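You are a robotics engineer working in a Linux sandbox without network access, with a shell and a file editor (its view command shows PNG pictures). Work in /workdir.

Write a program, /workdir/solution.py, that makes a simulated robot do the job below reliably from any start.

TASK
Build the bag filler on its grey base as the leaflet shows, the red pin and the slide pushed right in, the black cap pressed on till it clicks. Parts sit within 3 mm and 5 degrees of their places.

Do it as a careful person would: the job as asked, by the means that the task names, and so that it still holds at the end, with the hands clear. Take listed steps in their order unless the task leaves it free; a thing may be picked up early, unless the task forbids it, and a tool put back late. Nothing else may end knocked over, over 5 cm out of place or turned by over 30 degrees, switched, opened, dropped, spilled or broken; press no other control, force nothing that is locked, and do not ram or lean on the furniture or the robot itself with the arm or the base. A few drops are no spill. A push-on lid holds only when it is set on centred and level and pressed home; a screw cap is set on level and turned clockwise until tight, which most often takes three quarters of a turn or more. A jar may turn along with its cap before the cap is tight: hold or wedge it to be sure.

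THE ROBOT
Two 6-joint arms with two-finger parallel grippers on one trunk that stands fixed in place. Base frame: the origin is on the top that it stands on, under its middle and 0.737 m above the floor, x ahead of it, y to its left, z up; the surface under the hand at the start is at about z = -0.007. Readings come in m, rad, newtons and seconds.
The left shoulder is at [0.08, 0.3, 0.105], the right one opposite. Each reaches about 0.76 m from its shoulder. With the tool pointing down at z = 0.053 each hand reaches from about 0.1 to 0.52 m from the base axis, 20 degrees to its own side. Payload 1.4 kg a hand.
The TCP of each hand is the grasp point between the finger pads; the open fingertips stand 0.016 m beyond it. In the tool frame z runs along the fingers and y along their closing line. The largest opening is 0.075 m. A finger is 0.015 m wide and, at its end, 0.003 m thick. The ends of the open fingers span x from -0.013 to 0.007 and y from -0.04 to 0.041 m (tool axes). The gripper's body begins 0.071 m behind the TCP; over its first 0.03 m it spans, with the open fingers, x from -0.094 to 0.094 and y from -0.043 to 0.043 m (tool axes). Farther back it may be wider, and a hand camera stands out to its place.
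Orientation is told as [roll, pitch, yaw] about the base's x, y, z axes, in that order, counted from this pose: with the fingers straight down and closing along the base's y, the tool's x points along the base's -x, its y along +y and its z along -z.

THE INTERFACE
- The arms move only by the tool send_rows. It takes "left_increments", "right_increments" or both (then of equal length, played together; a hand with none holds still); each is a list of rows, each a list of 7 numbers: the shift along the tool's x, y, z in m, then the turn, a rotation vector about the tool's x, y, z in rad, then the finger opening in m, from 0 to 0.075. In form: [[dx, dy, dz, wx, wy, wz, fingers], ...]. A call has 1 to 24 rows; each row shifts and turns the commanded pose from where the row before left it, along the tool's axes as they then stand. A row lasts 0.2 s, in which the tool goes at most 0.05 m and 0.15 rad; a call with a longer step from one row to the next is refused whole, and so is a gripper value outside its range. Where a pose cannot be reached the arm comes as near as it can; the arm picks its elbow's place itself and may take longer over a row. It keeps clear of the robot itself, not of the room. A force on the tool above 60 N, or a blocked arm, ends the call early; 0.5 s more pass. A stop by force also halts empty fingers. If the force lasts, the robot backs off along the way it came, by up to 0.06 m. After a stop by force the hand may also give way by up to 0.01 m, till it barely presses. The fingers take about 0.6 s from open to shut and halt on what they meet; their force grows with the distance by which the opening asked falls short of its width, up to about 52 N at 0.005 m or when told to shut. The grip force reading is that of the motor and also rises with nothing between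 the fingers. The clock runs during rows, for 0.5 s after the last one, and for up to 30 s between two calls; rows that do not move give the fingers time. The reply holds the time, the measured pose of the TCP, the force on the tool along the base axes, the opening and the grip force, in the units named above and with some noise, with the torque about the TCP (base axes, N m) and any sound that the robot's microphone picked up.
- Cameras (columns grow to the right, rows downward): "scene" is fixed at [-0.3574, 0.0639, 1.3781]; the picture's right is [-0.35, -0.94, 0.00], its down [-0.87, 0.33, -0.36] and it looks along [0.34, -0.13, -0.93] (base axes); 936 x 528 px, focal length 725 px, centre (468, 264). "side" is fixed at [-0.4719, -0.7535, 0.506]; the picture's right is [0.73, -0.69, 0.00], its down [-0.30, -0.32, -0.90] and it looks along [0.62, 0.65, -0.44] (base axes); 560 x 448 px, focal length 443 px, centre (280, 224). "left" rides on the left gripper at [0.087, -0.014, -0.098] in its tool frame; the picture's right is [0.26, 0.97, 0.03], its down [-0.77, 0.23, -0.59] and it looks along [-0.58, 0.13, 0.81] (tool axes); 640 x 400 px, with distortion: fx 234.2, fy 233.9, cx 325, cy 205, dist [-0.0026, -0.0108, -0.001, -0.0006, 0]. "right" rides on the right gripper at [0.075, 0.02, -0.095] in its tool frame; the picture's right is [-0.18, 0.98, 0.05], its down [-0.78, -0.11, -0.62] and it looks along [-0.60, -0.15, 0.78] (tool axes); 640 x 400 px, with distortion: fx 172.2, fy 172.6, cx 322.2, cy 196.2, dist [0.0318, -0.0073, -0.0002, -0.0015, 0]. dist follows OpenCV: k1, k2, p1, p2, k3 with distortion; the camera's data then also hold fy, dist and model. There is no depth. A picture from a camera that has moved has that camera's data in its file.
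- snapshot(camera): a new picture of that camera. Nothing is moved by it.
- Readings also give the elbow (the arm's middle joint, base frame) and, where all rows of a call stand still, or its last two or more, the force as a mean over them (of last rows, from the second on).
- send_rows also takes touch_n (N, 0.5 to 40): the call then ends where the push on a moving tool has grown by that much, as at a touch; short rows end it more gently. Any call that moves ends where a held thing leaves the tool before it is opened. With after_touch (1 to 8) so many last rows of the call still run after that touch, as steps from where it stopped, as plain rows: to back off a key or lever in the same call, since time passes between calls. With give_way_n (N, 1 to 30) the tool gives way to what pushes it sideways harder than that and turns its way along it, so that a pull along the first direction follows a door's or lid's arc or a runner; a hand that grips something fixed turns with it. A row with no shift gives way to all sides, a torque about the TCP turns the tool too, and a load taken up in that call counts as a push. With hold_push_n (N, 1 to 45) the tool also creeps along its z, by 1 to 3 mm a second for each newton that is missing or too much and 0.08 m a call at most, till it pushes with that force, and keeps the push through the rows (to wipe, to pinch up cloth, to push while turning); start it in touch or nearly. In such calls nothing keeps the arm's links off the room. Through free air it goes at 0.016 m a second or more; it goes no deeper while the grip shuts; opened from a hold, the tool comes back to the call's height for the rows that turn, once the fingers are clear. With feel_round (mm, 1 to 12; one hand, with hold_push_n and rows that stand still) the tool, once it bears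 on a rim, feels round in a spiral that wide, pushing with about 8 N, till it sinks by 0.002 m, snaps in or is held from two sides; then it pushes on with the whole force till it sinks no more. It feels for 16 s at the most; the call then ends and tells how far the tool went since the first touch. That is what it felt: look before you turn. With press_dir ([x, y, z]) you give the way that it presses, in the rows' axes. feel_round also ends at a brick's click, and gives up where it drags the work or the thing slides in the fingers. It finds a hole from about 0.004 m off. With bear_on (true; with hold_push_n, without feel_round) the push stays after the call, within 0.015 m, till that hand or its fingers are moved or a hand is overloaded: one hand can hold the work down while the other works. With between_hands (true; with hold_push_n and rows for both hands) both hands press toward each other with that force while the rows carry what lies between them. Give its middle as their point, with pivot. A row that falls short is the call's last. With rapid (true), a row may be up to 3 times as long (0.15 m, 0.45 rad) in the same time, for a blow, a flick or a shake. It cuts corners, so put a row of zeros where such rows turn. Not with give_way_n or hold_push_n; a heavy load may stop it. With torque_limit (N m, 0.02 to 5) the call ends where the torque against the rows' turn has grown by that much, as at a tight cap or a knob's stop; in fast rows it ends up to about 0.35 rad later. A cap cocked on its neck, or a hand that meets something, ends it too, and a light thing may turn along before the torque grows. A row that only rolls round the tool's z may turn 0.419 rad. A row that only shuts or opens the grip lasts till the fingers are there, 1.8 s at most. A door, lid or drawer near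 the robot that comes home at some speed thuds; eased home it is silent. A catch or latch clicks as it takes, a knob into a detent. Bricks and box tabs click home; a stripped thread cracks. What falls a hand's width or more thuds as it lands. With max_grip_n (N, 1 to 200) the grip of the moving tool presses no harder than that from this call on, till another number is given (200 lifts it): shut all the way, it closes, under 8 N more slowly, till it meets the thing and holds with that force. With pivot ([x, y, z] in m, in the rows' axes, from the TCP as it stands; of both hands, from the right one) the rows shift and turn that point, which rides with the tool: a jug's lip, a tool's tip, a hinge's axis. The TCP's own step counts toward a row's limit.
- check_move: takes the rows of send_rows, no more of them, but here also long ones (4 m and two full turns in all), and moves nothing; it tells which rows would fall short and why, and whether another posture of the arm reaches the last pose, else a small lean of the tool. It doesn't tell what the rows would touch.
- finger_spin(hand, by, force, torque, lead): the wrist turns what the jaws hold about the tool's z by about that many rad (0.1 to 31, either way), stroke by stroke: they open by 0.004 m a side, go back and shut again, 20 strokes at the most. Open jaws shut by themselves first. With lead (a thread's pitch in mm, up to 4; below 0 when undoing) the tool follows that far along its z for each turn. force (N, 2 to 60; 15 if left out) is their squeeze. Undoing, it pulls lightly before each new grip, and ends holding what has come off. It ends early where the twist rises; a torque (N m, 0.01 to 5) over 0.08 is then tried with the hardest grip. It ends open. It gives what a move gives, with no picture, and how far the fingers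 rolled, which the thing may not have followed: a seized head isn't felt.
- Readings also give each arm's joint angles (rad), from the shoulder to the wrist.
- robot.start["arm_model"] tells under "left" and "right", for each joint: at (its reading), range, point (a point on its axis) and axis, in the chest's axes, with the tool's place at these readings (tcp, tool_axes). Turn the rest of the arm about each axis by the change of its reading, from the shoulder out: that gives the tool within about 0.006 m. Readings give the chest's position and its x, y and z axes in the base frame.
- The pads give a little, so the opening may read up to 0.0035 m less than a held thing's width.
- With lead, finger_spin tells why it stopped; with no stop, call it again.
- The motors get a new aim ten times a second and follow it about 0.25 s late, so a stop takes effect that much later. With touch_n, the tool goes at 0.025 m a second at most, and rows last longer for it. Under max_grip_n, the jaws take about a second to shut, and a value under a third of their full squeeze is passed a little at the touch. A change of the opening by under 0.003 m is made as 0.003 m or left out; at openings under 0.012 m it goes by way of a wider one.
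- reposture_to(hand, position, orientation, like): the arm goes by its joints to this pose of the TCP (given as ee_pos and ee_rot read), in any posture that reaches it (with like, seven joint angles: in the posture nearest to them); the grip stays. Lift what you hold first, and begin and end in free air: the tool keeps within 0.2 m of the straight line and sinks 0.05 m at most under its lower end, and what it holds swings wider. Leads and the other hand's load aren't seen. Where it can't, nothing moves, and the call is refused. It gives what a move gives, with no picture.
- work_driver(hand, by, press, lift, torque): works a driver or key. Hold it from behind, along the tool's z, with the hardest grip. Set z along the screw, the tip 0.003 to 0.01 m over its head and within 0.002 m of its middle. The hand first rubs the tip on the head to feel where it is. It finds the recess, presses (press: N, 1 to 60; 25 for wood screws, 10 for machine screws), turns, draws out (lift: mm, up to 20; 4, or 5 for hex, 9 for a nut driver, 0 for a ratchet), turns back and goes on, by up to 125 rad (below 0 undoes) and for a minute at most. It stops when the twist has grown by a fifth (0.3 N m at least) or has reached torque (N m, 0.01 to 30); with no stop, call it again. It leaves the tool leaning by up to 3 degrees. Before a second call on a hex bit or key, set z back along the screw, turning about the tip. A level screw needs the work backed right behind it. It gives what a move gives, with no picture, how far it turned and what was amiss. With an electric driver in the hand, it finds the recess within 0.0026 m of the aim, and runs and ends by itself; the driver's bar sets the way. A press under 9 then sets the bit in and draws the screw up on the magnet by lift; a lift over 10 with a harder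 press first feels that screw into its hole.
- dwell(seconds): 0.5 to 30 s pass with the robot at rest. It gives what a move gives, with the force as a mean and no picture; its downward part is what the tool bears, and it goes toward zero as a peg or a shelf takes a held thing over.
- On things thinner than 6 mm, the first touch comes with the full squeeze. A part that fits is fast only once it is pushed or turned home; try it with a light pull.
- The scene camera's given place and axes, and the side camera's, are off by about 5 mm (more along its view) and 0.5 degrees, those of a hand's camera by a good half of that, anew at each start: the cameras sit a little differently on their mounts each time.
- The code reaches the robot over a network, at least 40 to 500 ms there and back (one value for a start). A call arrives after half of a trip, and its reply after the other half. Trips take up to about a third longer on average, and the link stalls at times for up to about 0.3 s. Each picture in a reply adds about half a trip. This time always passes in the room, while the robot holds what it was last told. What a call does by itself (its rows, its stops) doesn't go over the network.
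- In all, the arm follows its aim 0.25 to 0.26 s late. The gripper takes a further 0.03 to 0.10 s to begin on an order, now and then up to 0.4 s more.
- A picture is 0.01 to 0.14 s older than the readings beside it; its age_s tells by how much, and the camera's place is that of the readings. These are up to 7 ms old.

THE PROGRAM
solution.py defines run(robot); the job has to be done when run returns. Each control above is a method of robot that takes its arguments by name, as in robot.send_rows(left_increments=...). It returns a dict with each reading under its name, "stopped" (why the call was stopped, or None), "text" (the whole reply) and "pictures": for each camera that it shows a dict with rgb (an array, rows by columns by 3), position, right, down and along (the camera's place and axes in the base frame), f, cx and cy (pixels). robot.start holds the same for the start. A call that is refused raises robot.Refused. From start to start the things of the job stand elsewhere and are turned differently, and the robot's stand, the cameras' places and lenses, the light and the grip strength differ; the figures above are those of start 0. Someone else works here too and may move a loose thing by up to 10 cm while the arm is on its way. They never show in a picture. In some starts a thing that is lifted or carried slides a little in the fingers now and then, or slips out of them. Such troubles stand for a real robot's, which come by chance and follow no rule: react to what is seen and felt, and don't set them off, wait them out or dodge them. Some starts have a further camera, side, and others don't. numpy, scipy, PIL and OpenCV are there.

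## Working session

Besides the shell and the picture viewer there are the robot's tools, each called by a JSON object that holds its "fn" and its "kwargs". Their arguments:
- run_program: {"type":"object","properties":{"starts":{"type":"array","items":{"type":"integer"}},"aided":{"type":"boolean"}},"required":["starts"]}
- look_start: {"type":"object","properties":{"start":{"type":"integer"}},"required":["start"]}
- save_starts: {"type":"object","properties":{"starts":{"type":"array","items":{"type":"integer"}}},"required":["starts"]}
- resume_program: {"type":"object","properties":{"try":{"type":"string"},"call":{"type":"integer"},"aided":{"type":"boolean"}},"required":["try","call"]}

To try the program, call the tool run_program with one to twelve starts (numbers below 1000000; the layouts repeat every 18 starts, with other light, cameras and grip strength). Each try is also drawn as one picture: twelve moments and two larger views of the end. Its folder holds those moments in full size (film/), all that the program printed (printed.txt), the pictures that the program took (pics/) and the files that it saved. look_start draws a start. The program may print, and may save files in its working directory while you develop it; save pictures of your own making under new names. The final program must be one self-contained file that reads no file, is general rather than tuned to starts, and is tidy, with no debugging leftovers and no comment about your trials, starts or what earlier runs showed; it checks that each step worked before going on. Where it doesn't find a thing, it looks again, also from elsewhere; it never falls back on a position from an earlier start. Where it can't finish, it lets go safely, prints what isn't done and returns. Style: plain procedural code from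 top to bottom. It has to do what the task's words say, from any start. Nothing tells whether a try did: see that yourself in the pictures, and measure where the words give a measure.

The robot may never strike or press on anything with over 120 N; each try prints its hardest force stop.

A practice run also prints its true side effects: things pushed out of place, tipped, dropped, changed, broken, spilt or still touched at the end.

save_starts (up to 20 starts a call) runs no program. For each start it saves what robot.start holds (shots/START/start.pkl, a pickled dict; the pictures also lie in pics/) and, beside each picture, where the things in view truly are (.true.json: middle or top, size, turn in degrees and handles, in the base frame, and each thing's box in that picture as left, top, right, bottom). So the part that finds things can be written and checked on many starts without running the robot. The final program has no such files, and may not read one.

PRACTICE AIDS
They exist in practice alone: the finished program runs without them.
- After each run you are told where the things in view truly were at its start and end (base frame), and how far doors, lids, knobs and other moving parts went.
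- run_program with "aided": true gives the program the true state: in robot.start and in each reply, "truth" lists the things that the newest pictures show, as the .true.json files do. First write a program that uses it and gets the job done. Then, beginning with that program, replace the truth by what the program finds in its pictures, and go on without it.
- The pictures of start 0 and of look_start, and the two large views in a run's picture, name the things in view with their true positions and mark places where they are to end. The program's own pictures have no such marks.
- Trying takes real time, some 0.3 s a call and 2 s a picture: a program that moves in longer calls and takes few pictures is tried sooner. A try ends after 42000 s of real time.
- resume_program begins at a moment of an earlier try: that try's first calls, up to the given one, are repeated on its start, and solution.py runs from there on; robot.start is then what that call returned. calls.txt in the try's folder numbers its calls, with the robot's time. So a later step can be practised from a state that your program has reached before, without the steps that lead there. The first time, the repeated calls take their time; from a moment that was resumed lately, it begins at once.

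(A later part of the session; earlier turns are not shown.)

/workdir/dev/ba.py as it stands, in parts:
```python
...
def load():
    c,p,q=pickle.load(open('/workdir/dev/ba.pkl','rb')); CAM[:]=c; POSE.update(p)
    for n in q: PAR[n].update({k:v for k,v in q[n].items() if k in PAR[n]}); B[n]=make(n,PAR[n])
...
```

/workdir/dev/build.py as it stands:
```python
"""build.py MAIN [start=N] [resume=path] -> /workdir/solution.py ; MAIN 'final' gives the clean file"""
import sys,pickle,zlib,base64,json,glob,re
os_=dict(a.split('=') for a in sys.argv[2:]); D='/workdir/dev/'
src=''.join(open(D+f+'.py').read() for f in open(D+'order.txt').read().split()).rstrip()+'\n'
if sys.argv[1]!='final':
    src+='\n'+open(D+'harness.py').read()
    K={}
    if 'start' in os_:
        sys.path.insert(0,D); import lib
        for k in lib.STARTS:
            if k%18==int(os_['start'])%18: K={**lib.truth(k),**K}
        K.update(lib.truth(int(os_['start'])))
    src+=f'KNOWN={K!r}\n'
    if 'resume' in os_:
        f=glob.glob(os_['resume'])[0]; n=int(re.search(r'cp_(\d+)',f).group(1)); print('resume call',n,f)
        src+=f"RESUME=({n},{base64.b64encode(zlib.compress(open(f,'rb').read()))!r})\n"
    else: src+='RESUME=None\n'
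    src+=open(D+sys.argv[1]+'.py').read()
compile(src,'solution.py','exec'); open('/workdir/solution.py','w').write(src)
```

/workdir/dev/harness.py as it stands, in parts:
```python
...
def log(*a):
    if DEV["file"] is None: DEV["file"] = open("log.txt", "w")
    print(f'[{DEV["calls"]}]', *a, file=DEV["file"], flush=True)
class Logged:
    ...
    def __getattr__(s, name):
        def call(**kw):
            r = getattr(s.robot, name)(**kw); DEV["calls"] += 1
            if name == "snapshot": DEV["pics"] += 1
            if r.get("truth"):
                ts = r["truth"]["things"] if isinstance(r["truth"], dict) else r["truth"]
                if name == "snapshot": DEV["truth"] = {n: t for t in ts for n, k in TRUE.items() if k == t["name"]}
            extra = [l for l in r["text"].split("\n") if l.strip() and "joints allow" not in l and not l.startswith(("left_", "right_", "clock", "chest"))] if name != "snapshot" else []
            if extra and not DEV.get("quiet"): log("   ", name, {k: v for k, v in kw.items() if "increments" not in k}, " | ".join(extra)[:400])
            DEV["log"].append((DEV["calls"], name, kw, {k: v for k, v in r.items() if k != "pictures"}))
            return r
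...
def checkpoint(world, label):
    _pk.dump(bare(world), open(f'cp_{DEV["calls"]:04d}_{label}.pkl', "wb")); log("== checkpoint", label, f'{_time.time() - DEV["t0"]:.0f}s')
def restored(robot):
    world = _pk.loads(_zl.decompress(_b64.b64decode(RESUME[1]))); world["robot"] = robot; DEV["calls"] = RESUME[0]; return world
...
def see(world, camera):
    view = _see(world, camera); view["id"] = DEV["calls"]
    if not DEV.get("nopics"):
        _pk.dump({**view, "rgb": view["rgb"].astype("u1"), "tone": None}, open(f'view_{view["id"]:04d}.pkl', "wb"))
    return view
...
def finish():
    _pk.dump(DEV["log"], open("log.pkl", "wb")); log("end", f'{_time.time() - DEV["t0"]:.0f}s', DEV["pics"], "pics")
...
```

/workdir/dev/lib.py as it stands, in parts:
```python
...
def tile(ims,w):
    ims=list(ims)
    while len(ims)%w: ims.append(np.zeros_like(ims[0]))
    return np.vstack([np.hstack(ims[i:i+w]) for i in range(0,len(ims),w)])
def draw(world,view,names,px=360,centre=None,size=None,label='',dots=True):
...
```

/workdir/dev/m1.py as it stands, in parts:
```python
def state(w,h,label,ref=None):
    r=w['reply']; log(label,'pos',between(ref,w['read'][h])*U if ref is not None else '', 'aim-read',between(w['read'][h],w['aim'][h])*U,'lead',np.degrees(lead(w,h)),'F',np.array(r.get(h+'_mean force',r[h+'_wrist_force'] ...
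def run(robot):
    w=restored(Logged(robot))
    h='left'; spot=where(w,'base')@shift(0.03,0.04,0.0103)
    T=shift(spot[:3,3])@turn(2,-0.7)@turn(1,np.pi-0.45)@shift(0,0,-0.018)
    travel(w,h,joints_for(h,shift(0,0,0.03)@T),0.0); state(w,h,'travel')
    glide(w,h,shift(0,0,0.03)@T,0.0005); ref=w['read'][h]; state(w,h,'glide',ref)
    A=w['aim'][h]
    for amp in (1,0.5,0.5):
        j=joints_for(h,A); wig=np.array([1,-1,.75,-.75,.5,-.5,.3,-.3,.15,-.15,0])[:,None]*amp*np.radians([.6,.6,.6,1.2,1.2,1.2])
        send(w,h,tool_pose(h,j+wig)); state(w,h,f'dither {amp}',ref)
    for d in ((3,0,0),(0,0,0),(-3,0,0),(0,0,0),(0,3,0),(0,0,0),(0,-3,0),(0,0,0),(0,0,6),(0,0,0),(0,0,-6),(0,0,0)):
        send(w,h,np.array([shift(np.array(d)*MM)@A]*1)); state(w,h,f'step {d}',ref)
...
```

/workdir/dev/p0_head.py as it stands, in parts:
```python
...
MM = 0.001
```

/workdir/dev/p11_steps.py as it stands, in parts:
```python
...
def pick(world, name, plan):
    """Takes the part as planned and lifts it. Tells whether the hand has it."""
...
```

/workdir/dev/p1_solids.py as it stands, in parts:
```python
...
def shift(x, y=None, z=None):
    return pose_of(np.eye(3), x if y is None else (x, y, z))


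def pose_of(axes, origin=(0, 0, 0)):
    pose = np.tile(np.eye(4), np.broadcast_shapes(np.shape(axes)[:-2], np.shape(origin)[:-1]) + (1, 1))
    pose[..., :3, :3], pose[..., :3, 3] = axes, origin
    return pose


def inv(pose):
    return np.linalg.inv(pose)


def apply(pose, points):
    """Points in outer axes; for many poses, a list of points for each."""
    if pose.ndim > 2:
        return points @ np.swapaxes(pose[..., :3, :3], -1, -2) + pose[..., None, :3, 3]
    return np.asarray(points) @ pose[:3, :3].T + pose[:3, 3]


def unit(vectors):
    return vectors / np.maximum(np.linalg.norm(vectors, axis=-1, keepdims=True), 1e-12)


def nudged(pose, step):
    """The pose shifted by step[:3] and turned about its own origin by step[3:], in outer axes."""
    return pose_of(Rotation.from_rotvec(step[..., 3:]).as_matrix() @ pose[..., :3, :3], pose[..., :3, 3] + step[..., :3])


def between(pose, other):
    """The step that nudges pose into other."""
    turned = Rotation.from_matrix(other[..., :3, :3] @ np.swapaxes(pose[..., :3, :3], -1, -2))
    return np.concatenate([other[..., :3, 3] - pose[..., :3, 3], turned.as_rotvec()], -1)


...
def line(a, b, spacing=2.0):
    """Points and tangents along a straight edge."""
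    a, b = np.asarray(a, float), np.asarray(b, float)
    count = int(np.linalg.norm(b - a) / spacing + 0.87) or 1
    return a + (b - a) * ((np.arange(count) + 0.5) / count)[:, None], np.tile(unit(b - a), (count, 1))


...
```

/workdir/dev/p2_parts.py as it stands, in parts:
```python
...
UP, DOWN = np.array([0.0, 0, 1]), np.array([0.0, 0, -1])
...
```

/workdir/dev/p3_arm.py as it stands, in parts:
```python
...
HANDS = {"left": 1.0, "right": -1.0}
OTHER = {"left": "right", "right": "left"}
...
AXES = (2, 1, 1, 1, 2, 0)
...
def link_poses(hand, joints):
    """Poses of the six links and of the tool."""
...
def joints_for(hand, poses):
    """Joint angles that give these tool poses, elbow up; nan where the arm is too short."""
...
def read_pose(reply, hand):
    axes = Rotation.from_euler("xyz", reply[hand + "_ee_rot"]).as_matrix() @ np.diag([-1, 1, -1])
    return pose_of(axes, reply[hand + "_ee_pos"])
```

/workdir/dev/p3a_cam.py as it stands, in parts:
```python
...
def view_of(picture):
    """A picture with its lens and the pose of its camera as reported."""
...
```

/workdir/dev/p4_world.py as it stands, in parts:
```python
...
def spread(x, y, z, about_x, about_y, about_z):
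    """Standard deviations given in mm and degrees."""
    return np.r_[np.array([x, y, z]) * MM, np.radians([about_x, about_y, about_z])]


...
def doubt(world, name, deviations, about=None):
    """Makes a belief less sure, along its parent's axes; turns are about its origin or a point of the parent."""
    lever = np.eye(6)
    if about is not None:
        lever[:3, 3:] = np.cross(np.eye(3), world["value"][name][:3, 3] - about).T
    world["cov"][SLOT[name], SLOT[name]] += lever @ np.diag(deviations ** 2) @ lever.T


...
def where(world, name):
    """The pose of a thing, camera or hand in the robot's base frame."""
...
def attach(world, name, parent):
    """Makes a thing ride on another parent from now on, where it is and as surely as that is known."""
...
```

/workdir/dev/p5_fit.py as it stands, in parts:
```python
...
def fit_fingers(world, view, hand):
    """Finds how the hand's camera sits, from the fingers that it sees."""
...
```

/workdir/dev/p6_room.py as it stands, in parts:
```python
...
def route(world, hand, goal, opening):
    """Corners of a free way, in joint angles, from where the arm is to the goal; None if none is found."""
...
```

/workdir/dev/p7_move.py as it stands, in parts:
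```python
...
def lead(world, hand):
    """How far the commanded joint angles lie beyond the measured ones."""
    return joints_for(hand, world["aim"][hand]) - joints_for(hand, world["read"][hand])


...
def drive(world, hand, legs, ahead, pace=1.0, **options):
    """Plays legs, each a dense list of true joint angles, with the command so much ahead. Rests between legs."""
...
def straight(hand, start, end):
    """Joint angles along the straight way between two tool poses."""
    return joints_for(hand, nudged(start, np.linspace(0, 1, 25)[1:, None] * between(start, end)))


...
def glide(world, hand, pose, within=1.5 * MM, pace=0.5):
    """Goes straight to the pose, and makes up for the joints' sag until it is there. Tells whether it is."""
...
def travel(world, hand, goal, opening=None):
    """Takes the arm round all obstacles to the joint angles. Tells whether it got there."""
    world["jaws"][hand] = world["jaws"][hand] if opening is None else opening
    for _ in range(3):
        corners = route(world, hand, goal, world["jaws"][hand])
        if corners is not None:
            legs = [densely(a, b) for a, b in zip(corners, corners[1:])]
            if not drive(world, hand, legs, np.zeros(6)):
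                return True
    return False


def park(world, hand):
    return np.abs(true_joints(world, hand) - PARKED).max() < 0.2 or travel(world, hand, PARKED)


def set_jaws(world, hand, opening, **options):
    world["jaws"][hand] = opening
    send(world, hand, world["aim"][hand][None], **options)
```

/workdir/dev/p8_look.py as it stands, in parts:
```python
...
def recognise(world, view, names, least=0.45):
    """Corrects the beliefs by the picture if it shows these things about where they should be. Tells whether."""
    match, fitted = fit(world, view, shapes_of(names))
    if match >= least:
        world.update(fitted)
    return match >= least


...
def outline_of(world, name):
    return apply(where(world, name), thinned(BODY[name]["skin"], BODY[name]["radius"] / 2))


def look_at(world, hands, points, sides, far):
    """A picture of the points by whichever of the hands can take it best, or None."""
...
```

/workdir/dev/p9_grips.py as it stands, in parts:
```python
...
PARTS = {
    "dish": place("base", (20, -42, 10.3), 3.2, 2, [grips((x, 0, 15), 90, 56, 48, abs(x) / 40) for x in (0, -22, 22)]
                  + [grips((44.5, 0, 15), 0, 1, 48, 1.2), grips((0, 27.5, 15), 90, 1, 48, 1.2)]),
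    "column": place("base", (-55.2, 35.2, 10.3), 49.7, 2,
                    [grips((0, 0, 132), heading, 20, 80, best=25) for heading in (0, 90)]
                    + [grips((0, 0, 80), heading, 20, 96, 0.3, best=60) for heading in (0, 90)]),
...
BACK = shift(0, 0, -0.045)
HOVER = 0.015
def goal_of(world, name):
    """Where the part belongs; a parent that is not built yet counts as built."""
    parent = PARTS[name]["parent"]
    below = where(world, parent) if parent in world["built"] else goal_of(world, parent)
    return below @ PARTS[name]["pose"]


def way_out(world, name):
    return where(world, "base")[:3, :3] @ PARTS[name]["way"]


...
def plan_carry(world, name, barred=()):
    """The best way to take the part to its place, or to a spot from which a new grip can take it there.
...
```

{"fn": "resume_program", "kwargs": {"try": "009_start3", "call": 16, "aided": true}}

```text
start 3: the program ran to its end; ended at 126 s after 59 calls; force stops 1, the hardest at 78 N; side effects: filler dish is still touched; picture: runs/010_start3/film.png
truly, at the start (base frame, m): filler base middle [0.336, 0.051, 0.026], turned -99.0 degrees; spill dish middle [0.475, 0.08, 0.006], turned 85.0 degrees; filler column middle [0.385, 0.192, 0.08], turned -10.0 degrees; red locking pin middle [0.343, 0.396, 0.02], turned -99.0 degrees; filler head middle [0.404, 0.304, 0.036], turned -107.0 degrees; bag spout middle [0.215, -0.066, 0.023], turned -173.0 degrees; portion slide middle [0.31, -0.226, 0.017], turned 154.0 degrees; slide cover middle [0.109, 0.057, 0.007], turned -90.0 degrees; cracker hopper middle [0.543, -0.255, 0.038], turned 113.0 degrees; hopper lid middle [0.452, -0.117, 0.01], turned -101.0 degrees; column cap middle [0.261, 0.393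, 0.003], turned -97.0 degrees; filler parts board middle [0.43, 0.312, 0.011], turned -99.0 degrees; insulating bar middle [0.288, -0.4, 0.002], turned 5.0 degrees; black arm grip middle [0.443, -0.461, 0.004], turned -127.0 degrees; jaw cover middle [0.192, -0.468, 0.001], turned -21.0 degrees; brass terminal nut middle [0.243, -0.569, 0.002], turned -61.0 degrees
truly, at the end (base frame, m): filler base middle [0.337, 0.051, 0.026], turned -99.0 degrees; spill dish middle [0.472, 0.081, 0.047], turned 86.0 degrees; filler column middle [0.427, 0.184, 0.01], turned -10.0 degrees; filler head middle [0.404, 0.304, 0.036], turned -107.0 degrees; bag spout middle [0.215, -0.066, 0.023], turned -173.0 degrees; portion slide middle [0.31, -0.226, 0.017], turned 154.0 degrees; slide cover middle [0.109, 0.057, 0.007], turned -90.0 degrees; cracker hopper middle [0.543, -0.255, 0.038], turned 113.0 degrees; hopper lid middle [0.452, -0.117, 0.01], turned -101.0 degrees; column cap middle [0.261, 0.393, 0.003], turned -97.0 degrees; filler leaflet middle [0.646, 0.041, 0.128], turned -98.0 degrees; filler parts board middle [0.43, 0.312, 0.011], turned -99.0 degrees; insulating bar middle [0.288, -0.4, 0.002], turned 5.0 degrees; jaw cover middle [0.192, -0.468, 0.001], turned -21.0 degrees; brass terminal nut middle [0.169, -0.547, 0.002], turned -81.0 degrees; black arm grip middle [0.443, -0.461, 0.004], turned -127.0 degrees
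clock: 97.5
left_ee_pos: [0.3918, -0.0082, 0.0238]
left_ee_rot: [-0.033, -0.613, -0.679]
left_wrist_force: [-3.7, 1.3, 10.3]
left_mean force: [-3.1, 2.34, 10.3]
left_torque: [0.02, -0.05, 0.05]
left_opening: 0.0
left_gripper_force: 38.2
left_joint angles: [0.745, 0.391, 0.0, 1.843, 0.295, 1.576, 0.054]
left_elbow: [0.1489, 0.2179, 0.3492]
right_ee_pos: [0.2276, -0.2913, 0.2485]
right_ee_rot: [0.043, -0.58, -0.016]
right_wrist_force: [0.7, 0.1, 0.3]
right_mean force: [0.21, 0.25, 0.01]
right_torque: [-0.02, -0.01, -0.01]
right_opening: 0.075
right_gripper_force: 0.0
right_joint angles: [0.021, -0.602, 0.0, 1.772, 1.391, 1.546, 0.03]
right_elbow: [-0.069, -0.303, 0.323]
left joints allow a turn about the tool's z of: [2.094, -2.094]
chest position: [-0.0, -0.0001, 0.105]
chest axes: [[1.0, 0.0, 0.0001], [0.0, 1.0, 0.0], [-0.0001, 0.0, 1.0]]
```

```bash
cd /workdir; d=$(ls -d runs/* | tail -1); cat $d/log.txt | cut -c1-420
```

```text
[17] travel pos  aim-read [-1.3 -1.8 -1.6  0.4  0.3 -0.1] lead [-0.3  0.5 -0.5  0.4  0.2 -0.2] F [-3.   2.2  0.2]
[21] glide pos [0. 0. 0. 0. 0. 0.] aim-read [ 0.9 -0.6 -0.7  0.5  0.2  0.2] lead [-0.1  0.7 -0.9  0.7  0.3 -0.2] F [-2.   2.5 -0.4]
[22] dither 1 pos [ 0.8 -0.5  0.7  0.2  0.3  0.4] aim-read [ 0.1 -0.1 -1.4  0.3 -0.1 -0.2] lead [-0.1  0.2  0.  -0.1  0.2  0.2] F [ 0.7 -1.4  0.7]
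[23] dither 0.5 pos [ 1.3 -0.3 -0.4  0.3  0.1  0.3] aim-read [-0.4 -0.3 -0.3  0.2  0.1 -0.1] lead [-0.1  0.2 -0.2  0.3  0.1  0. ] F [ 1.2 -1.1  0.8]
[24] dither 0.5 pos [ 1.  -1.2 -0.1  0.2  0.   0.3] aim-read [-0.1  0.6 -0.6  0.3  0.2 -0.1] lead [ 0.   0.2 -0.2  0.4  0.   0.2] F [ 0.1  1.  -0.2]
[25] step (3, 0, 0) pos [ 1.9  0.  -0.4  0.3 -0.   0.4] aim-read [ 2.  -0.6 -0.3  0.2  0.3 -0.2] lead [ 0.2  0.7 -1.   0.6 -0.2  0.3] F [-2.1  1.1  0.2]
[26] step (0, 0, 0) pos [ 1.4 -0.5 -0.1  0.3  0.   0.2] aim-read [-0.5 -0.1 -0.6  0.2  0.2 -0.1] lead [-0.   0.2 -0.2  0.3 -0.  -0. ] F [ 1.8 -1.9  0.2]
[27] step (-3, 0, 0) pos [-0.9 -0.1 -2.6  0.5  0.2  0.1] aim-read [-1.2 -0.5  1.9 -0.   0.   0.1] lead [-0.2 -0.2 -0.1  0.3  0.1 -0.2] F [ 3.9 -1.6  0.5]
[28] step (0, 0, 0) pos [-0.4  0.8 -3.1  0.6  0.3  0.1] aim-read [ 1.3 -1.4  2.4 -0.  -0.   0.1] lead [-0.   0.2 -0.8  0.6  0.  -0.1] F [0.6 0.6 0.7]
[29] step (0, 3, 0) pos [ 0.6  1.6 -2.8  0.6  0.2  0.2] aim-read [ 0.3  0.8  2.1 -0.1  0.   0. ] lead [ 0.2 -0.2 -0.1  0.3 -0.2  0.1] F [ 0.6 -0.8 -0.2]
[30] step (0, 0, 0) pos [ 0.2  1.1 -2.9  0.6  0.2  0.2] aim-read [ 0.7 -1.7  2.2 -0.1  0.   0. ] lead [-0.1  0.2 -0.7  0.5 -0.1 -0.1] F [-1.6  0.7 -0.3]
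[31] step (0, -3, 0) pos [ 0.5 -1.2 -1.   0.3 -0.   0. ] aim-read [ 0.4 -2.4  0.3  0.2  0.3  0.2] lead [-0.2  0.7 -1.1  0.7  0.1 -0.4] F [-0.8  1.3 -1.1]
[32] step (0, 0, 0) pos [ 1.2 -0.4 -1.2  0.3  0.   0.1] aim-read [-0.3 -0.2  0.5  0.2  0.2  0.1] lead [-0.   0.2 -0.4  0.5  0.  -0.1] F [-0.7  0.4 -0.3]
[33] step (0, 0, 6) pos [-0.1  0.4  1.   0.7  0.3  0.1] aim-read [ 1.  -1.   4.3 -0.2 -0.1  0.1] lead [ 0.  -0.1 -0.9  0.7 -0.1 -0.1] F [-2.1  2.7 -1.2]
[34] step (0, 0, 0) pos [ 2.  -1.1  1.   0.3 -0.1  0.1] aim-read [-1.1  0.5 -1.7  0.2  0.3  0.1] lead [-0.   0.2  0.1  0.2  0.  -0.1] F [ 1.  -1.   1.1]
[35] step (0, 0, -6) pos [ 1.7 -0.9 -2.7  0.2 -0.2  0.1] aim-read [-0.8  0.3 -4.   0.3  0.4  0.1] lead [-0.   0.5  0.2 -0.1  0.  -0.1] F [-0.4  0.1  1.4]
[36] step (0, 0, 0) pos [ 0.3  0.8 -2.8  0.6  0.2  0.1] aim-read [ 0.6 -1.4  2.1 -0.1  0.   0. ] lead [-0.1  0.2 -0.7  0.5 -0.  -0.1] F [-0.8  0.9 -0.5]
[37] down 15 pos [  2.4  -1.4 -10.2  -0.1  -0.5   0.2] aim-read [-1.5  0.8 -5.5  0.6  0.7 -0.1] lead [-0.   0.7  0.1  0.1 -0.1 -0. ] F [-0.  -0.6  1.5]
[38] down 22 pos [  2.3  -1.  -18.3   0.1  -0.3   0.2] aim-read [-1.4  0.4 -4.4  0.5  0.6 -0.1] lead [-0.1  0.6  0.   0.1 -0.  -0. ] F [-0.2  0.1  1.2]
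[39]  fit left  base 0.61 moved [-1.7  1.1  1.2  0.   0.   0.4] base err [ 2.8 -1.   0.9] yaw -0.4 tilt 0.1/0
[40] down 26 pos [  1.8  -0.9 -22.4   0.1  -0.3   0.2] aim-read [-0.9  0.3 -4.3  0.5  0.6 -0.1] lead [-0.   0.7 -0.1  0.2 -0.1 -0. ] F [-0.5  0.2  0.9]
[41] down 30 pos [  2.2  -1.5 -25.7   0.1  -0.3   0.1] aim-read [-1.3  0.9 -5.   0.5  0.6  0.1] lead [-0.   0.6  0.2 -0.  -0.  -0.1] F [-0.  -0.4  1.3]
[42] down 34 pos [  2.2  -0.8 -27.9   0.1  -0.3   0.2] aim-read [-1.3  0.2 -6.8  0.5  0.6 -0.1] lead [-0.1  0.9  0.2 -0.4 -0.  -0.1] F [-0.7  0.5  4.9]
[43]  fit left  base 0.61 moved [-0.2  0.2  0.2  0.   0.   0. ] base err [ 2.6 -0.9  1.1] yaw -0.4 tilt 0.1/0
[44] down 40 pos [  2.6  -1.3 -28.1  -0.1  -0.5   0.2] aim-read [ -1.7   0.7 -12.6   0.6   0.7  -0.1] lead [-0.1  1.3  0.9 -1.4 -0.1 -0. ] F [ 0.4 -0.6  6.9]
[45] down 46 pos [  3.2  -2.3 -28.4  -0.4  -0.9   0.2] aim-read [ -2.3   1.7 -18.3   0.9   1.1  -0.1] lead [-0.   2.   1.3 -1.8 -0.1  0. ] F [-0.5 -0.2 10.3]
[46] down 52 pos [  4.9  -3.7 -28.7  -0.9  -1.3   0.2] aim-read [ -4.    3.1 -24.    1.4   1.6  -0. ] lead [-0.1  2.6  1.6 -2.1 -0.  -0.1] F [-1.6  0.9 11.5]
[47] down 60 pos [  7.1  -6.3 -29.2  -1.7  -2.2   0.1] aim-read [ -6.2   5.7 -31.5   2.2   2.4   0. ] lead [-0.   3.5  1.8 -2.   0.  -0.1] F [-2.7  2.2 14.2]
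[48]  fit left  base 0.59 moved [ 0.1  0.2 -0.1  0.  -0.  -0. ] base err [ 2.7 -0.7  1. ] yaw -0.4 tilt 0.1/0
[49] down 50 pos [  7.3  -6.9 -28.7  -1.8  -2.3   0. ] aim-read [ -6.4   6.3 -22.    2.4   2.6   0.2] lead [ 0.   2.6  0.7  0.2  0.  -0.1] F [-3.2  2.6  8. ]
[50] down 40 pos [  7.3  -6.8 -28.3  -1.8  -2.3   0. ] aim-read [ -6.4   6.2 -12.4   2.4   2.6   0.2] lead [ 0.   1.8 -0.5  2.2  0.  -0.1] F [-2.3  2.1  1.7]
[51] down 30 pos [  0.9  -0.2 -27.9  -0.1  -0.6   0.1] aim-read [-0.  -0.4 -2.8  0.6  0.8  0.1] lead [-0.   1.  -1.1  1.  -0.  -0.1] F [-2.9  2.8 -0.1]
[52] down 20 pos [  0.3   0.  -21.4   0.5   0.    0.1] aim-read [ 0.6 -0.6  0.7  0.   0.2  0.1] lead [ 0.   0.2 -0.5  0.5 -0.1 -0.1] F [-2.2  2.  -1.2]
[53]     send_rows {'touch_n': 3} stopped in row 7 (left hand): the force on the tool changed by as much as was asked; the commanded pose now lies on the row's line, as far along as the tool got
[53] touch pos [  1.8  -1.3 -27.2  -0.   -0.4   0.1] aim-read [0. 0. 0. 0. 0. 0.] lead [0. 0. 0. 0. 0. 0.] F [ 1.9 -1.8  1.6]
[54] still pos [  1.1  -0.4 -27.5   0.2  -0.    0.1] aim-read [ 0.7 -0.9  0.3 -0.2 -0.4  0. ] lead [-0.1 -0.1  0.2 -0.6  0.2 -0.1] F [-1.5  1.3  0.1]
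[55] hold push pos [ 27.5 -25.9 -31.1  -6.7  -7.5   0.1] aim-read [-25.7  24.6   3.9   6.7   7.1   0. ] lead [ 0.1 -0.8 -3.3 13.9  0.   0.1] F [-4.3  3.6 17.4]
[56] still pos [ 27.6 -26.  -31.1  -6.7  -7.5   0.1] aim-read [-25.8  24.7   3.9   6.7   7.1   0. ] lead [ 0.1 -0.8 -3.3 13.9  0.   0.1] F [-6.5  5.3 20.7]
[57] up 20 pos [ 27.5 -25.4 -30.   -6.7  -7.5   0.1] aim-read [-25.7  24.1  22.8   6.6   7.1   0. ] lead [ 0.  -2.  -6.1 17.8  0.1  0. ] F [-3.1  2.3 10.3]
[63]     send_rows {} stops so far: 1, the hardest at 78 N | stopped in row 19 (left hand): the force on the tool passed its limit at 78 N (the readings are from after the stop); the commanded pose is now the measured one
[64]     send_rows {} stops so far: 1, the hardest at 78 N
[65]  fit left  dish 0.69 moved [-3.7 -3.8 -0.2  0.  -0.1  0.1] dish err [ 0.2 -1.   0.7] yaw 0.2 tilt 0.1/0
[66]     send_rows {} stops so far: 1, the hardest at 78 N
[67]     send_rows {} stops so far: 1, the hardest at 78 N
[68]  fit left  dish 0.73 moved [-0.3  0.4 -0.1 -0.  -0.   0.2] dish err [-0.2 -0.6  0.6] yaw 0.4 tilt 0.1/0
[69]     send_rows {} stops so far: 1, the hardest at 78 N
[70]     send_rows {} stops so far: 1, the hardest at 78 N
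[71]     send_rows {} stops so far: 1, the hardest at 78 N
[72]     send_rows {} stops so far: 1, the hardest at 78 N
[73]     send_rows {} stops so far: 1, the hardest at 78 N
[74]     send_rows {} stops so far: 1, the hardest at 78 N
[75]  fit left  dish 0.71 moved [-0.2 -0.4 -2.7 -0.7  0.4  0.2] dish err [ 0.3 -0.3  2.5] yaw -0.4 tilt 1.1/1
[75] True {'left': 0.0552, 'right': 0.075}
[75] == checkpoint dish 73s
[75] end 73s 6 pics
```

```bash
cd /workdir/dev; cat > t.py <<'E'
from lib import *
L=pickle.load(open('../runs/010_start3/log.pkl','rb')); w=pickle.load(open('../runs/009_start3/cp_0016_calibrated.pkl','rb'))
A=w['aim']['left']; X=[];Y=[]
for n,name,kw,r in L:
    if name!='send_rows': continue
    if n>52: break
    for row in kw['left_increments']: A=A@nudged(np.eye(4),np.array(row[:6]))
    M=read_pose(r,'left'); q=joints_for('left',M); ld=joints_for('left',A)-q
    J=np.array([np.r_[np.cross(p[:3,a],M[:3,3]-p[:3,3]),p[:3,a]] for p,a in zip(link_poses('left',q),AXES)])
    tau=-J@np.r_[r.get('left_mean force',r['left_wrist_force']),r['left_torque']]; X.append(ld); Y.append(tau)
    if n>=42: print(n,np.degrees(ld),tau)
X=np.array(X);Y=np.array(Y)
for i in range(6):
    k,c=np.polyfit(X[:,i],Y[:,i],1); print(i,round(k,1),round(c,2),np.std(Y[:,i]-k*X[:,i]-c).round(3))
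for n,name,kw,r in L:
    if name=='send_rows' and n in (55,57,58,59,60,61,62,63,64): print(n,len(kw['left_increments']),r['left_ee_pos'],r['left_ee_rot'],r['left_wrist_force'])
print([r['text'] for n,name,kw,r in L if n==55][0][:300])
E
python3 t.py
```

```text
42 [-0.08  0.86  0.24 -0.37 -0.04 -0.05] [-0.01  1.88  1.2   0.1  -0.04  0.02]
44 [-0.06  1.34  0.93 -1.36 -0.06 -0.04] [ 0.    2.71  2.21  0.53 -0.03  0.03]
45 [-0.    1.99  1.26 -1.83 -0.11  0.  ] [0.17 4.   2.95 0.55 0.04 0.06]
46 [-0.05  2.58  1.63 -2.09 -0.01 -0.06] [0.16 4.38 2.82 0.27 0.04 0.02]
47 [-0.01  3.5   1.81 -1.98  0.02 -0.05] [ 0.09  5.3   3.06  0.08  0.02 -0.01]
49 [ 0.03  2.6   0.69  0.21  0.04 -0.13] [ 0.09  2.83  1.05 -0.45  0.03  0.02]
50 [ 0.02  1.77 -0.48  2.21  0.05 -0.14] [-0.01  0.46 -0.47 -0.57 -0.04 -0.01]
51 [-0.02  1.04 -1.06  1.04 -0.03 -0.11] [-0.08 -0.33 -1.32 -0.93 -0.07  0.01]
52 [ 0.04  0.25 -0.55  0.46 -0.08 -0.14] [ 0.04 -0.67 -1.29 -0.77  0.04 -0.01]
0 33.5 0.01 0.201
1 85.9 -0.46 0.77
2 89.1 0.47 0.484
3 -18.8 -0.09 0.433
4 -8.0 -0.01 0.076
5 7.4 0.02 0.028
55 20 [0.3918, -0.0087, 0.0227] [-0.033, -0.614, -0.679] [-6.3, 5.1, 19.8]
57 3 [0.3918, -0.0082, 0.0238] [-0.033, -0.613, -0.679] [-3.7, 1.3, 10.3]
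58 6 [0.3682, 0.0157, 0.0268] [-0.024, -0.46, -0.691] [-1.2, -0.1, -2.1]
59 4 [0.3667, 0.0181, 0.0356] [-0.026, -0.473, -0.689] [-0.6, -0.1, -2.5]
60 4 [0.3653, 0.0175, 0.0355] [-0.026, -0.473, -0.693] [0.0, 0.1, -2.9]
61 4 [0.366, 0.0178, 0.0351] [-0.025, -0.473, -0.691] [1.1, -1.1, -0.9]
62 14 [0.2274, 0.2937, 0.1846] [-0.009, -0.564, -0.002] [1.1, -1.9, 2.4]
63 19 [0.4784, 0.1118, 0.0139] [0.007, -0.284, -1.596] [2.6, -1.2, 0.2]
64 2 [0.4765, 0.0986, 0.0654] [-0.009, -0.3, -1.637] [-7.6, 2.5, -1.9]
clock: 94.7
left_ee_pos: [0.3918, -0.0087, 0.0227]
left_ee_rot: [-0.033, -0.614, -0.679]
left_wrist_force: [-6.3, 5.1, 19.8]
left_mean force: [-4.32, 3.59, 17.42]
left_torque: [0.1, 0.07, 0.02]
left_opening: 0.0
left_gripper_force: 37.6
left_joint angles: [0.745, 0.391, 0.0, 1.847, 0.288, 1.576, 0.0
```

View /workdir/runs/010_start3/film.png

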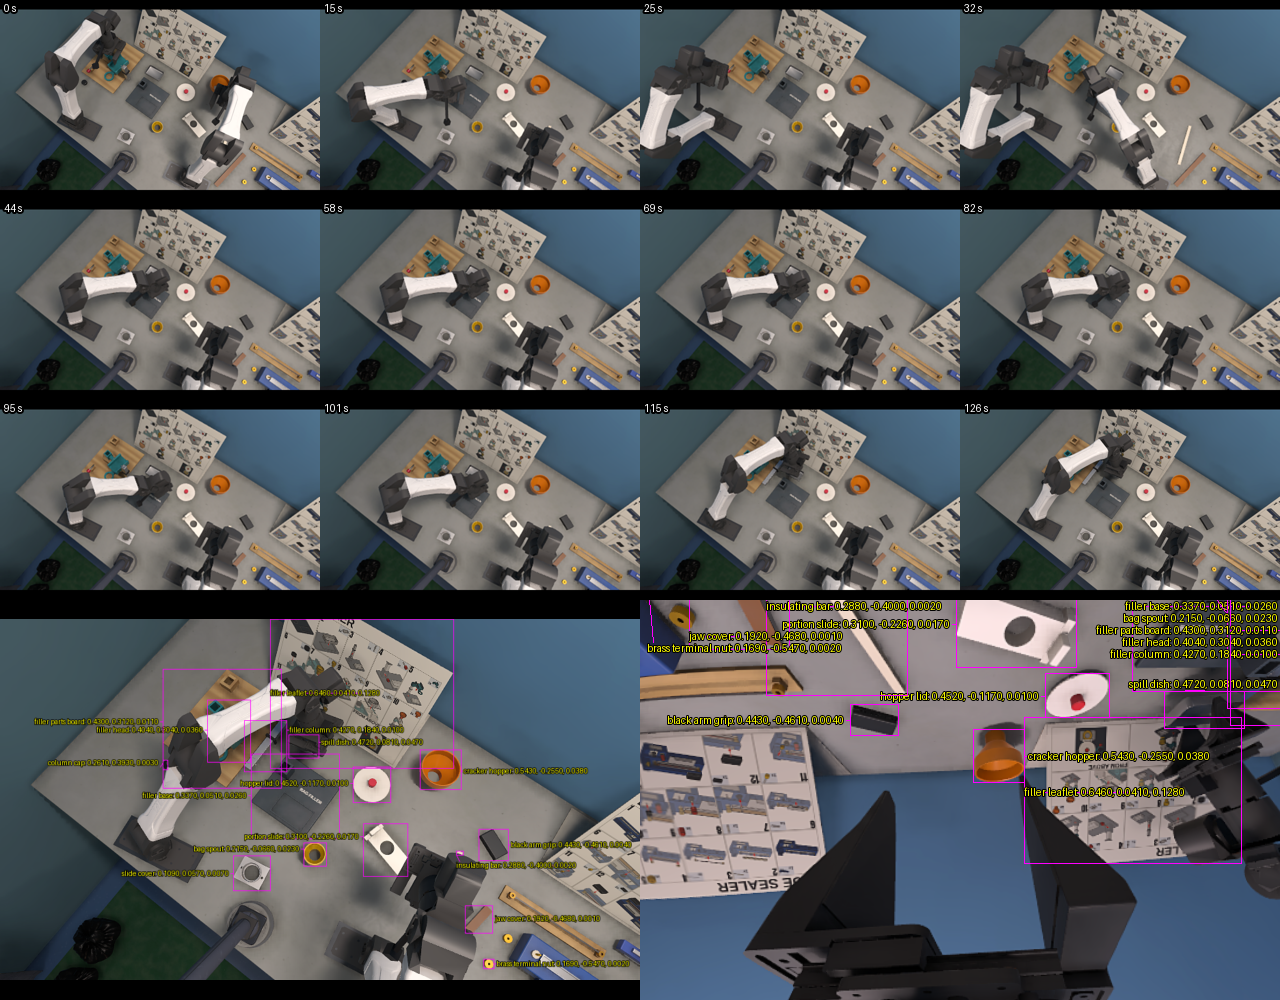

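```bash
cd /workdir/dev
python3 - <<'E'
s=open('p7_move.py').read()
s=s.replace('''    for _ in range(3):
        corners = route(''','''    for _ in range(3):
        if np.abs(lead(world, hand)).max() > 0.05:
            world["aim"][hand] = world["read"][hand]
        corners = route(''')
open('p7_move.py','w').write(s)
s=open('harness.py').read()
s=s.replace('''("left_", "right_", "clock", "chest")''','''("left_", "right_", "clock", "chest", "stops so far")''')
s+='''def state(w,h,label,ref=None):
    r=w['reply']; log(label,'pos',between(ref,w['read'][h])*U if ref is not None else '', 'lead',np.degrees(lead(w,h)),'F',np.array(r.get(h+'_mean force',r[h+'_wrist_force'])))
def off_goal(w,n):
    g=goal_of(w,n); b=where(w,'base')[:3,:3]; d=between(g,where(w,n)); return np.r_[d[:3]@b,d[3:]@b]*U
def calibrate(w):
    for h in HANDS: fit_fingers(w,{**view_of(w['robot'].start['pictures'][h]),'camera':h+' camera'},h)
    for h in HANDS: park(w,h)
    for h in HANDS:
        for side in ((0,HANDS[h],1.5),(-1,0,0.8),(0,0,1)):
            v=look_at(w,[h],outline_of(w,'base'),[side],0.24); recognise(w,v,['base'])
        log(h,np.degrees(w['value'][h+' error']),w['value']['table'][2,3]*1e3)
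        park(w,h)
'''
open('harness.py','w').write(s)
E
cat > m2.py <<'E'
def tool_for(w,n,gap,off=(0,0,0)):
    return shift(way_out(w,n)*gap+where(w,'base')[:3,:3]@off)@goal_of(w,n)@inv(w['value'][n])
def fetch(w,n):
    p=plan_carry(w,n); h=p['hand']; log(n,h,p['direct'],p['cost'],pick(w,n,p),w['opening'])
    S=inv(goal_of(w,n)[:3,:3])@p['end'][:3,:3]; w['value'][n]=w['value'][n]@pose_of(S.T)
    travel(w,h,joints_for(h,tool_for(w,n,PARTS[n]['depth']+HOVER))); glide(w,h,tool_for(w,n,PARTS[n]['depth']+HOVER))
    doubt(w,n,spread(1,.1,1,.5,2,.5),np.array([0,0,.008]))
    v=see(w,h); recognise(w,v,w['built']); recognise(w,v,[n]); log('off',off_goal(w,n)); return h,p
def run(robot):
    w=restored(Logged(robot))
    h,p=fetch(w,'dish')
    glide(w,h,tool_for(w,'dish',0.007),0.0007); v=see(w,h); recognise(w,v,w['built']); recognise(w,v,['dish']); log('off',off_goal(w,'dish'))
    glide(w,h,tool_for(w,'dish',0.007),0.0007); log('off',off_goal(w,'dish'))
    drive(w,h,[straight(h,where(w,h),tool_for(w,'dish',-0.004))],lead(w,h),0.1); log('off',off_goal(w,'dish'))
    attach(w,'dish','base'); set_jaws(w,h,p['grip']['opening']); glide(w,h,where(w,h)@BACK,0.008); doubt(w,'dish',spread(1,1,1,1,1,1))
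    v=see(w,h); recognise(w,v,['base']); recognise(w,v,['dish']); log('off',off_goal(w,'dish')); w['built'].append('dish')
    checkpoint(w,'dish')
    n='column'; h,p=fetch(w,n); D=PARTS[n]['depth']; checkpoint(w,'hover')
    glide(w,h,tool_for(w,n,D+0.004),0.0007); v=see(w,h); recognise(w,v,w['built']); recognise(w,v,[n]); log('off',off_goal(w,n))
    mouth=apply(goal_of(w,n),[[0,0,D+.02],[0,0,D-.01]]); e=where(w,h+' camera')[:3,3]-mouth[0]; side=unit(np.cross(e,UP))
    v=look_at(w,[OTHER[h]],mouth,[side+UP*.4,-side+UP*.4],0.15); recognise(w,v,w['built']); recognise(w,v,[n]); log('off',off_goal(w,n))
    checkpoint(w,'near')
    for off in [(0,0),(1,0),(2,0),(-1,0),(-2,0),(0,1),(0,2),(0,-1),(0,-2),(0,0)]:
        o=np.r_[off,0]*MM
        glide(w,h,tool_for(w,n,D+0.012,o),0.002); glide(w,h,tool_for(w,n,D+0.003,o),0.0005,0.2); a=off_goal(w,n); ah=lead(w,h)
        drive(w,h,[straight(h,where(w,h),tool_for(w,n,D-0.010,o))],ah,0.06); log(off,'before',a,'after',off_goal(w,n),'F',w['reply'][h+'_wrist_force'])
        drive(w,h,[straight(h,where(w,h),tool_for(w,n,D+0.012,o))],ah*0,0.2)
    v=see(w,h); recognise(w,v,w['built']); recognise(w,v,[n]); log('off',off_goal(w,n))
    finish()
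E
python3 build.py m2 start=3 resume='../runs/009*/cp_*calibrated.pkl'
```

```text
resume call 16 ../runs/009_start3/cp_0016_calibrated.pkl
```

{"fn": "resume_program", "kwargs": {"try": "009_start3", "call": 16, "aided": true}}

```text
start 3: the program ran to its end; ended at 190 s after 127 calls; force stops 0; side effects: filler column is still touched; picture: runs/011_start3/film.png
truly, at the start (base frame, m): filler base middle [0.336, 0.051, 0.026], turned -99.0 degrees; spill dish middle [0.475, 0.08, 0.006], turned 85.0 degrees; filler column middle [0.385, 0.192, 0.08], turned -10.0 degrees; red locking pin middle [0.343, 0.396, 0.02], turned -99.0 degrees; filler head middle [0.404, 0.304, 0.036], turned -107.0 degrees; bag spout middle [0.215, -0.066, 0.023], turned -173.0 degrees; portion slide middle [0.31, -0.226, 0.017], turned 154.0 degrees; slide cover middle [0.109, 0.057, 0.007], turned -90.0 degrees; cracker hopper middle [0.543, -0.255, 0.038], turned 113.0 degrees; hopper lid middle [0.452, -0.117, 0.01], turned -101.0 degrees; column cap middle [0.261, 0.393, 0.003], turned -97.0 degrees; filler parts board middle [0.43, 0.312, 0.011], turned -99.0 degrees; insulating bar middle [0.288, -0.4, 0.002], turned 5.0 degrees; black arm grip middle [0.443, -0.461, 0.004], turned -127.0 degrees; jaw cover middle [0.192, -0.468, 0.001], turned -21.0 degrees; brass terminal nut middle [0.243, -0.569, 0.002], turned -61.0 degrees
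truly, at the end (base frame, m): filler base middle [0.336, 0.051, 0.026], turned -99.0 degrees; spill dish middle [0.292, 0.037, 0.02], turned 81.0 degrees; filler column middle [0.373, 0.1, 0.146], turned -4.0 degrees; red locking pin middle [0.343, 0.396, 0.02], turned -99.0 degrees; filler head middle [0.404, 0.304, 0.036], turned -107.0 degrees; bag spout middle [0.215, -0.066, 0.023], turned -173.0 degrees; portion slide middle [0.31, -0.226, 0.017], turned 154.0 degrees; slide cover middle [0.109, 0.057, 0.007], turned -90.0 degrees; cracker hopper middle [0.543, -0.255, 0.038], turned 113.0 degrees; hopper lid middle [0.452, -0.117, 0.01], turned -101.0 degrees; column cap middle [0.261, 0.393, 0.003], turned -97.0 degrees; filler leaflet middle [0.646, 0.041, 0.128], turned -98.0 degrees; filler parts board middle [0.43, 0.312, 0.011], turned -99.0 degrees
```

```bash
cd /workdir; d=$(ls -d runs/* | tail -1); cat $d/log.txt | cut -c1-260
```

```text
[19]  fit left  dish 0.73 moved [ 1.6 -2.4  0.4 -0.1  0.1 -1.2] dish err [5.6 0.4 0. ] yaw -1.2 tilt 0.2/0
[21]  fit left  dish 0.76 moved [-1.2  0.1 -0.  -0.  -0.   0.2] dish err [4.4 0.6 0. ] yaw -1.0 tilt 0.2/0
[28]  fit left  dish 0.71 moved [ 0.3  0.3  1.8  0.9 -0.9  0.2] dish err [3.9 0.4 2.2] yaw -0.8 tilt 1.1/0
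[28] dish left True 0.9628749273573468 True {'left': 0.0555, 'right': 0.075}
[32]  fit left  base 0.53 moved [ 0.  -0.1  0.5 -0.  -0.   0.1] base err [ 3.7 -1.   0.8] yaw -0.5 tilt 0.1/0
[32]  fit left  dish 0.67 moved [-0.1 -0.4  0.6  1.2 -0.3 -0.1] dish err [ 2.3 -0.1  1.3] yaw -0.9 tilt 2.1/0
[32] off [-1.6 -3.  16.2 -0.3  2.  -0.4]
[37]  fit left  base 0.59 moved [ 0.4  0.  -0.1  0.  -0.  -0. ] base err [ 4.1 -1.   0.8] yaw -0.6 tilt 0.1/0
[37]  fit left  dish 0.70 moved [ 0.  -0.  -0.  -0.  -0.  -0.1] dish err [ 3.3 -0.8  1.1] yaw -0.7 tilt 0.3/2
[37] off [ 0.2 -1.   7.2  0.1  0.2 -0.1]
[38] off [-0.3 -0.2  7.   0.2  0.1 -0.1]
[39] off [ 1.7  0.8  3.9  0.2 -0.3 -0.1]
[43]  fit left  base 0.65 moved [-0.1 -0.  -0.1 -0.   0.  -0. ] base err [ 4.  -1.   0.7] yaw -0.6 tilt 0.1/0
[43]  fit left  dish 0.81 moved [-1.5  1.4 -0.8 -2.2 -0.7 -0.4] dish err [ 2.1  0.2 -0.1] yaw -1.1 tilt 2.6/3
[43] off [ 0.6 -1.   3.1  1.3 -2.3 -0.5]
[43] == checkpoint dish 31s
[46]  fit left  column 0.70 moved [10.2  1.3 -0.1  0.1 -0.   1.7] column err [3.2 0.5 0.2] yaw 1.3 tilt 0.1/0
[48]  fit left  column 0.68 moved [ 0.5 -0.3 -0.1  0.  -0.   0.1] column err [3.7 0.2 0.1] yaw 1.5 tilt 0.1/0
[55]  fit left  column 0.74 moved [ 0.  -1.4 -0.1 -0.6  0.1  0.9] column err [ 3.8 -1.1  0.6] yaw 0.4 tilt 1.1/1
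[55] column left False 2.0205402031095048 True {'left': 0.0198, 'right': 0.075}
[58]  fit left  base+dish 0.68 moved [-0.1  0.1 -1.2 -0.1 -0.   0.3] base err [ 3.2 -1.3 -0.7] yaw -0.1 tilt 0.1/0
[58]  fit left  column 0.49 moved [-1.  -1.5 -0.2 -0.5  0.7  1.6] column err [ 4.8 -1.4 -1. ] yaw -7.4 tilt 1.5/1
[58] off [ 5.1 -0.2 63.7 -1.1 -0.7  1.7]
[58] == checkpoint hover 46s
[63]  fit left  base+dish 0.70 moved [ 0.   0.  -0.4 -0.  -0.   0. ] base err [ 3.3 -1.3 -1.2] yaw -0.1 tilt 0.1/0
[63]  fit left  column 0.55 moved [ 0.3  0.2  0.1  0.1 -0.2  1.4] column err [ 4.1 -1.5 -1.9] yaw -5.6 tilt 0.3/1
[63] off [-1.3  0.2 53.1  0.1  0.4  1.5]
[65]  fit right base+dish 0.70 moved [-0.1  0.1  0.1  0.  -0.  -0.2] base err [ 3.2 -1.2 -1.1] yaw -0.3 tilt 0.1/0
[65]  fit right column 0.68 moved [ 0.  -0.3  0.7  0.  -0.4  0.3] column err [ 3.6 -1.4 -1.2] yaw -5.5 tilt 0.7/1
[65] off [-1.8  0.4 53.6  0.6  0.6  1.9]
[65] == checkpoint near 56s
[74] (0, 0) before [-0.8 -2.8 51.6 -0.4  0.2 -0.2] after [-1.1  1.7 48.9  0.9 -0.2  0.1] F [1.8, -1.5, 1.5]
[84] (1, 0) before [ 0.6 -0.5 51.  -0.1  0.2 -0.1] after [ 2.9  4.9 50.2  1.5 -0.5  0.1] F [2.7, -0.7, 2.2]
[91] (2, 0) before [ 0.  -0.3 50.1 -0.1  0.4  0.2] after [-0.7  1.7 49.3  1.1  0.2 -0.2] F [3.0, -2.3, 4.1]
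[98] (-1, 0) before [-0.7 -0.3 52.4 -0.1  0.  -0. ] after [-1.2  1.9 49.2  1.  -0.3 -0.1] F [1.9, -1.8, 3.6]
[105] (-2, 0) before [-3.1  0.3 53.4  0.3  0.1 -0. ] after [-1.4  2.  49.2  0.9 -0.4  0.1] F [2.7, -1.7, 4.2]
[112] (0, 1) before [-0.4  0.3 51.6 -0.1  0.2 -0. ] after [-1.1  2.1 49.2  0.9 -0.1  0. ] F [2.7, -2.1, 2.8]
[119] (0, 2) before [-0.7  0.3 51.5 -0.5  0.1  0. ] after [ 1.   4.5 50.2  1.2 -0.5  0. ] F [2.1, -2.0, 2.0]
[127] (0, -1) before [ 0.2 -1.3 53.2  0.1  0.1  0. ] after [ 0.6  2.  50.   1.7 -0.7  0. ] F [0.5, -1.1, 1.7]
[134] (0, -2) before [-0.7 -0.7 53.4  0.4  0.2  0.1] after [ 1.5 -0.2 50.   1.  -0.6  0.1] F [3.4, -1.7, 3.1]
[141] (0, 0) before [-1.1 -0.5 52.7 -0.1  0.1 -0.2] after [ 1.3  3.7 50.2  1.3 -0.6  0.3] F [2.0, -1.6, 3.3]
[143]  fit left  base+dish 0.62 moved [-0.2  0.  -0.1 -0.  -0.   0. ] base err [ 2.7 -1.3 -1. ] yaw -0.4 tilt 0.2/0
[143]  fit left  column 0.51 moved [-0.1  0.1  0.2  0.1  0.   0.4] column err [ 3.7 -1.2 -1.1] yaw -5.0 tilt 1.8/2
[143] off [ 1.3 -8.3 55.7 -1.6 -0.3  0.4]
[143] end 147s 13 pics
```

```bash
cd /workdir/dev; cat >> lib.py <<'E'
def plot(series,w=420,h=300,xl=None,yl=None,label=''):
    im=np.full((h,w,3),255,'u1'); A=np.vstack([np.c_[x,y] for x,y in series]); xl=xl or (A[:,0].min(),A[:,0].max()); yl=yl or (A[:,1].min(),A[:,1].max())
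    P=lambda x,y:(int((np.clip(x,*xl)-xl[0])/(xl[1]-xl[0])*(w-20)+10),int(h-10-(np.clip(y,*yl)-yl[0])/(yl[1]-yl[0])*(h-20)))
    cv2.line(im,P(0,yl[0]),P(0,yl[1]),(200,)*3); cv2.line(im,P(xl[0],0),P(xl[1],0),(200,)*3); cv2.rectangle(im,(0,0),(w-1,h-1),(0,0,0))
    for k,(x,y) in enumerate(series):
        for a,b in zip(x,y): cv2.circle(im,P(a,b),2,[(200,0,0),(0,0,220),(0,150,0),(0,0,0)][k%4],-1)
    cv2.putText(im,f'{label} x{xl[0]:.2g}..{xl[1]:.2g} y{yl[0]:.2g}..{yl[1]:.2g}',(6,14),0,0.45,(0,0,0)); return im
def run_dir(r): return glob.glob(f'/workdir/runs/{r}*')[0]
def load_view(r,i):
    v=pickle.load(open(f'{run_dir(r)}/view_{i:04d}.pkl','rb')); v['rgb']=v['rgb'].astype('f4'); v['tone']=np.sqrt(cv2.GaussianBlur(v['rgb'],(0,0),0.6)+8)*8; return v
def load_fits(r):
    out=[]; f=open(f'{run_dir(r)}/fits.pkl','rb')
    while f.peek(1):
        i,names,m,b,a,T=pickle.load(f); b['cov']=b['cov'].astype(float); out.append(dict(id=i,names=names,match=m,before=b,after={**b,**a},truth=T))
    return out
def show(r,items,px=400,cols=4,dots=True):
    """items: (view id, names[, centre offset in first's frame (mm), size mm])"""
    F=load_fits(r); ims=[]
    for it in items:
        f=[f for f in F if f['id']==it[0]][-1]; v=load_view(r,it[0]); w=f['after']; names=it[1].split('+')
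        c,s=(apply(where(w,names[0]),np.array(it[2])*MM),it[3]*MM) if len(it)>2 else (None,None)
        for d in ([0,1] if dots==2 else [dots]): ims.append(draw(w,v,names,px,c,s,f"{it[0]} {f['match']:.2f}",d))
    cv2.imwrite('/workdir/v/a.png',tile(ims,cols))
E
cat > t.py <<'E'
from lib import *
L=pickle.load(open('../runs/011_start3/log.pkl','rb')); w=pickle.load(open('../runs/009_start3/cp_0016_calibrated.pkl','rb'))
A=w['aim']['left']; q0=joints_for('left',w['read']['left']); D=[];Ld=[];C=[]
for n,name,kw,r in L:
    if name!='send_rows' or 'left_increments' not in kw: continue
    for row in kw['left_increments']: A=A@nudged(np.eye(4),np.array(row[:6]))
    q=joints_for('left',read_pose(r,'left'))
    if n>58 and r['left_wrist_force'][2]<1.5: D.append(q-q0); Ld.append(joints_for('left',A)-q)
    q0=q
D=np.degrees(D);Ld=np.degrees(Ld)
cv2.imwrite('/workdir/v/b.png',tile([plot([(D[:,i],Ld[:,i])],xl=(-2,2),yl=(-1.5,1.5),label=f'a{i}') for i in range(6)],3))
show('011',[(37,'dish+base'),(43,'dish+base'),(65,'base+column',(-55,35,60),70),(143,'base+column',(-55,35,60),70)],420,4,2)
a,b=cv2.imread('/workdir/v/a.png'),cv2.imread('/workdir/v/b.png'); cv2.imwrite('/workdir/v/a.png',np.vstack([a,cv2.copyMakeBorder(b,0,0,0,a.shape[1]-b.shape[1],0)]))
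E
python3 t.py
```

```text
(no output)
```

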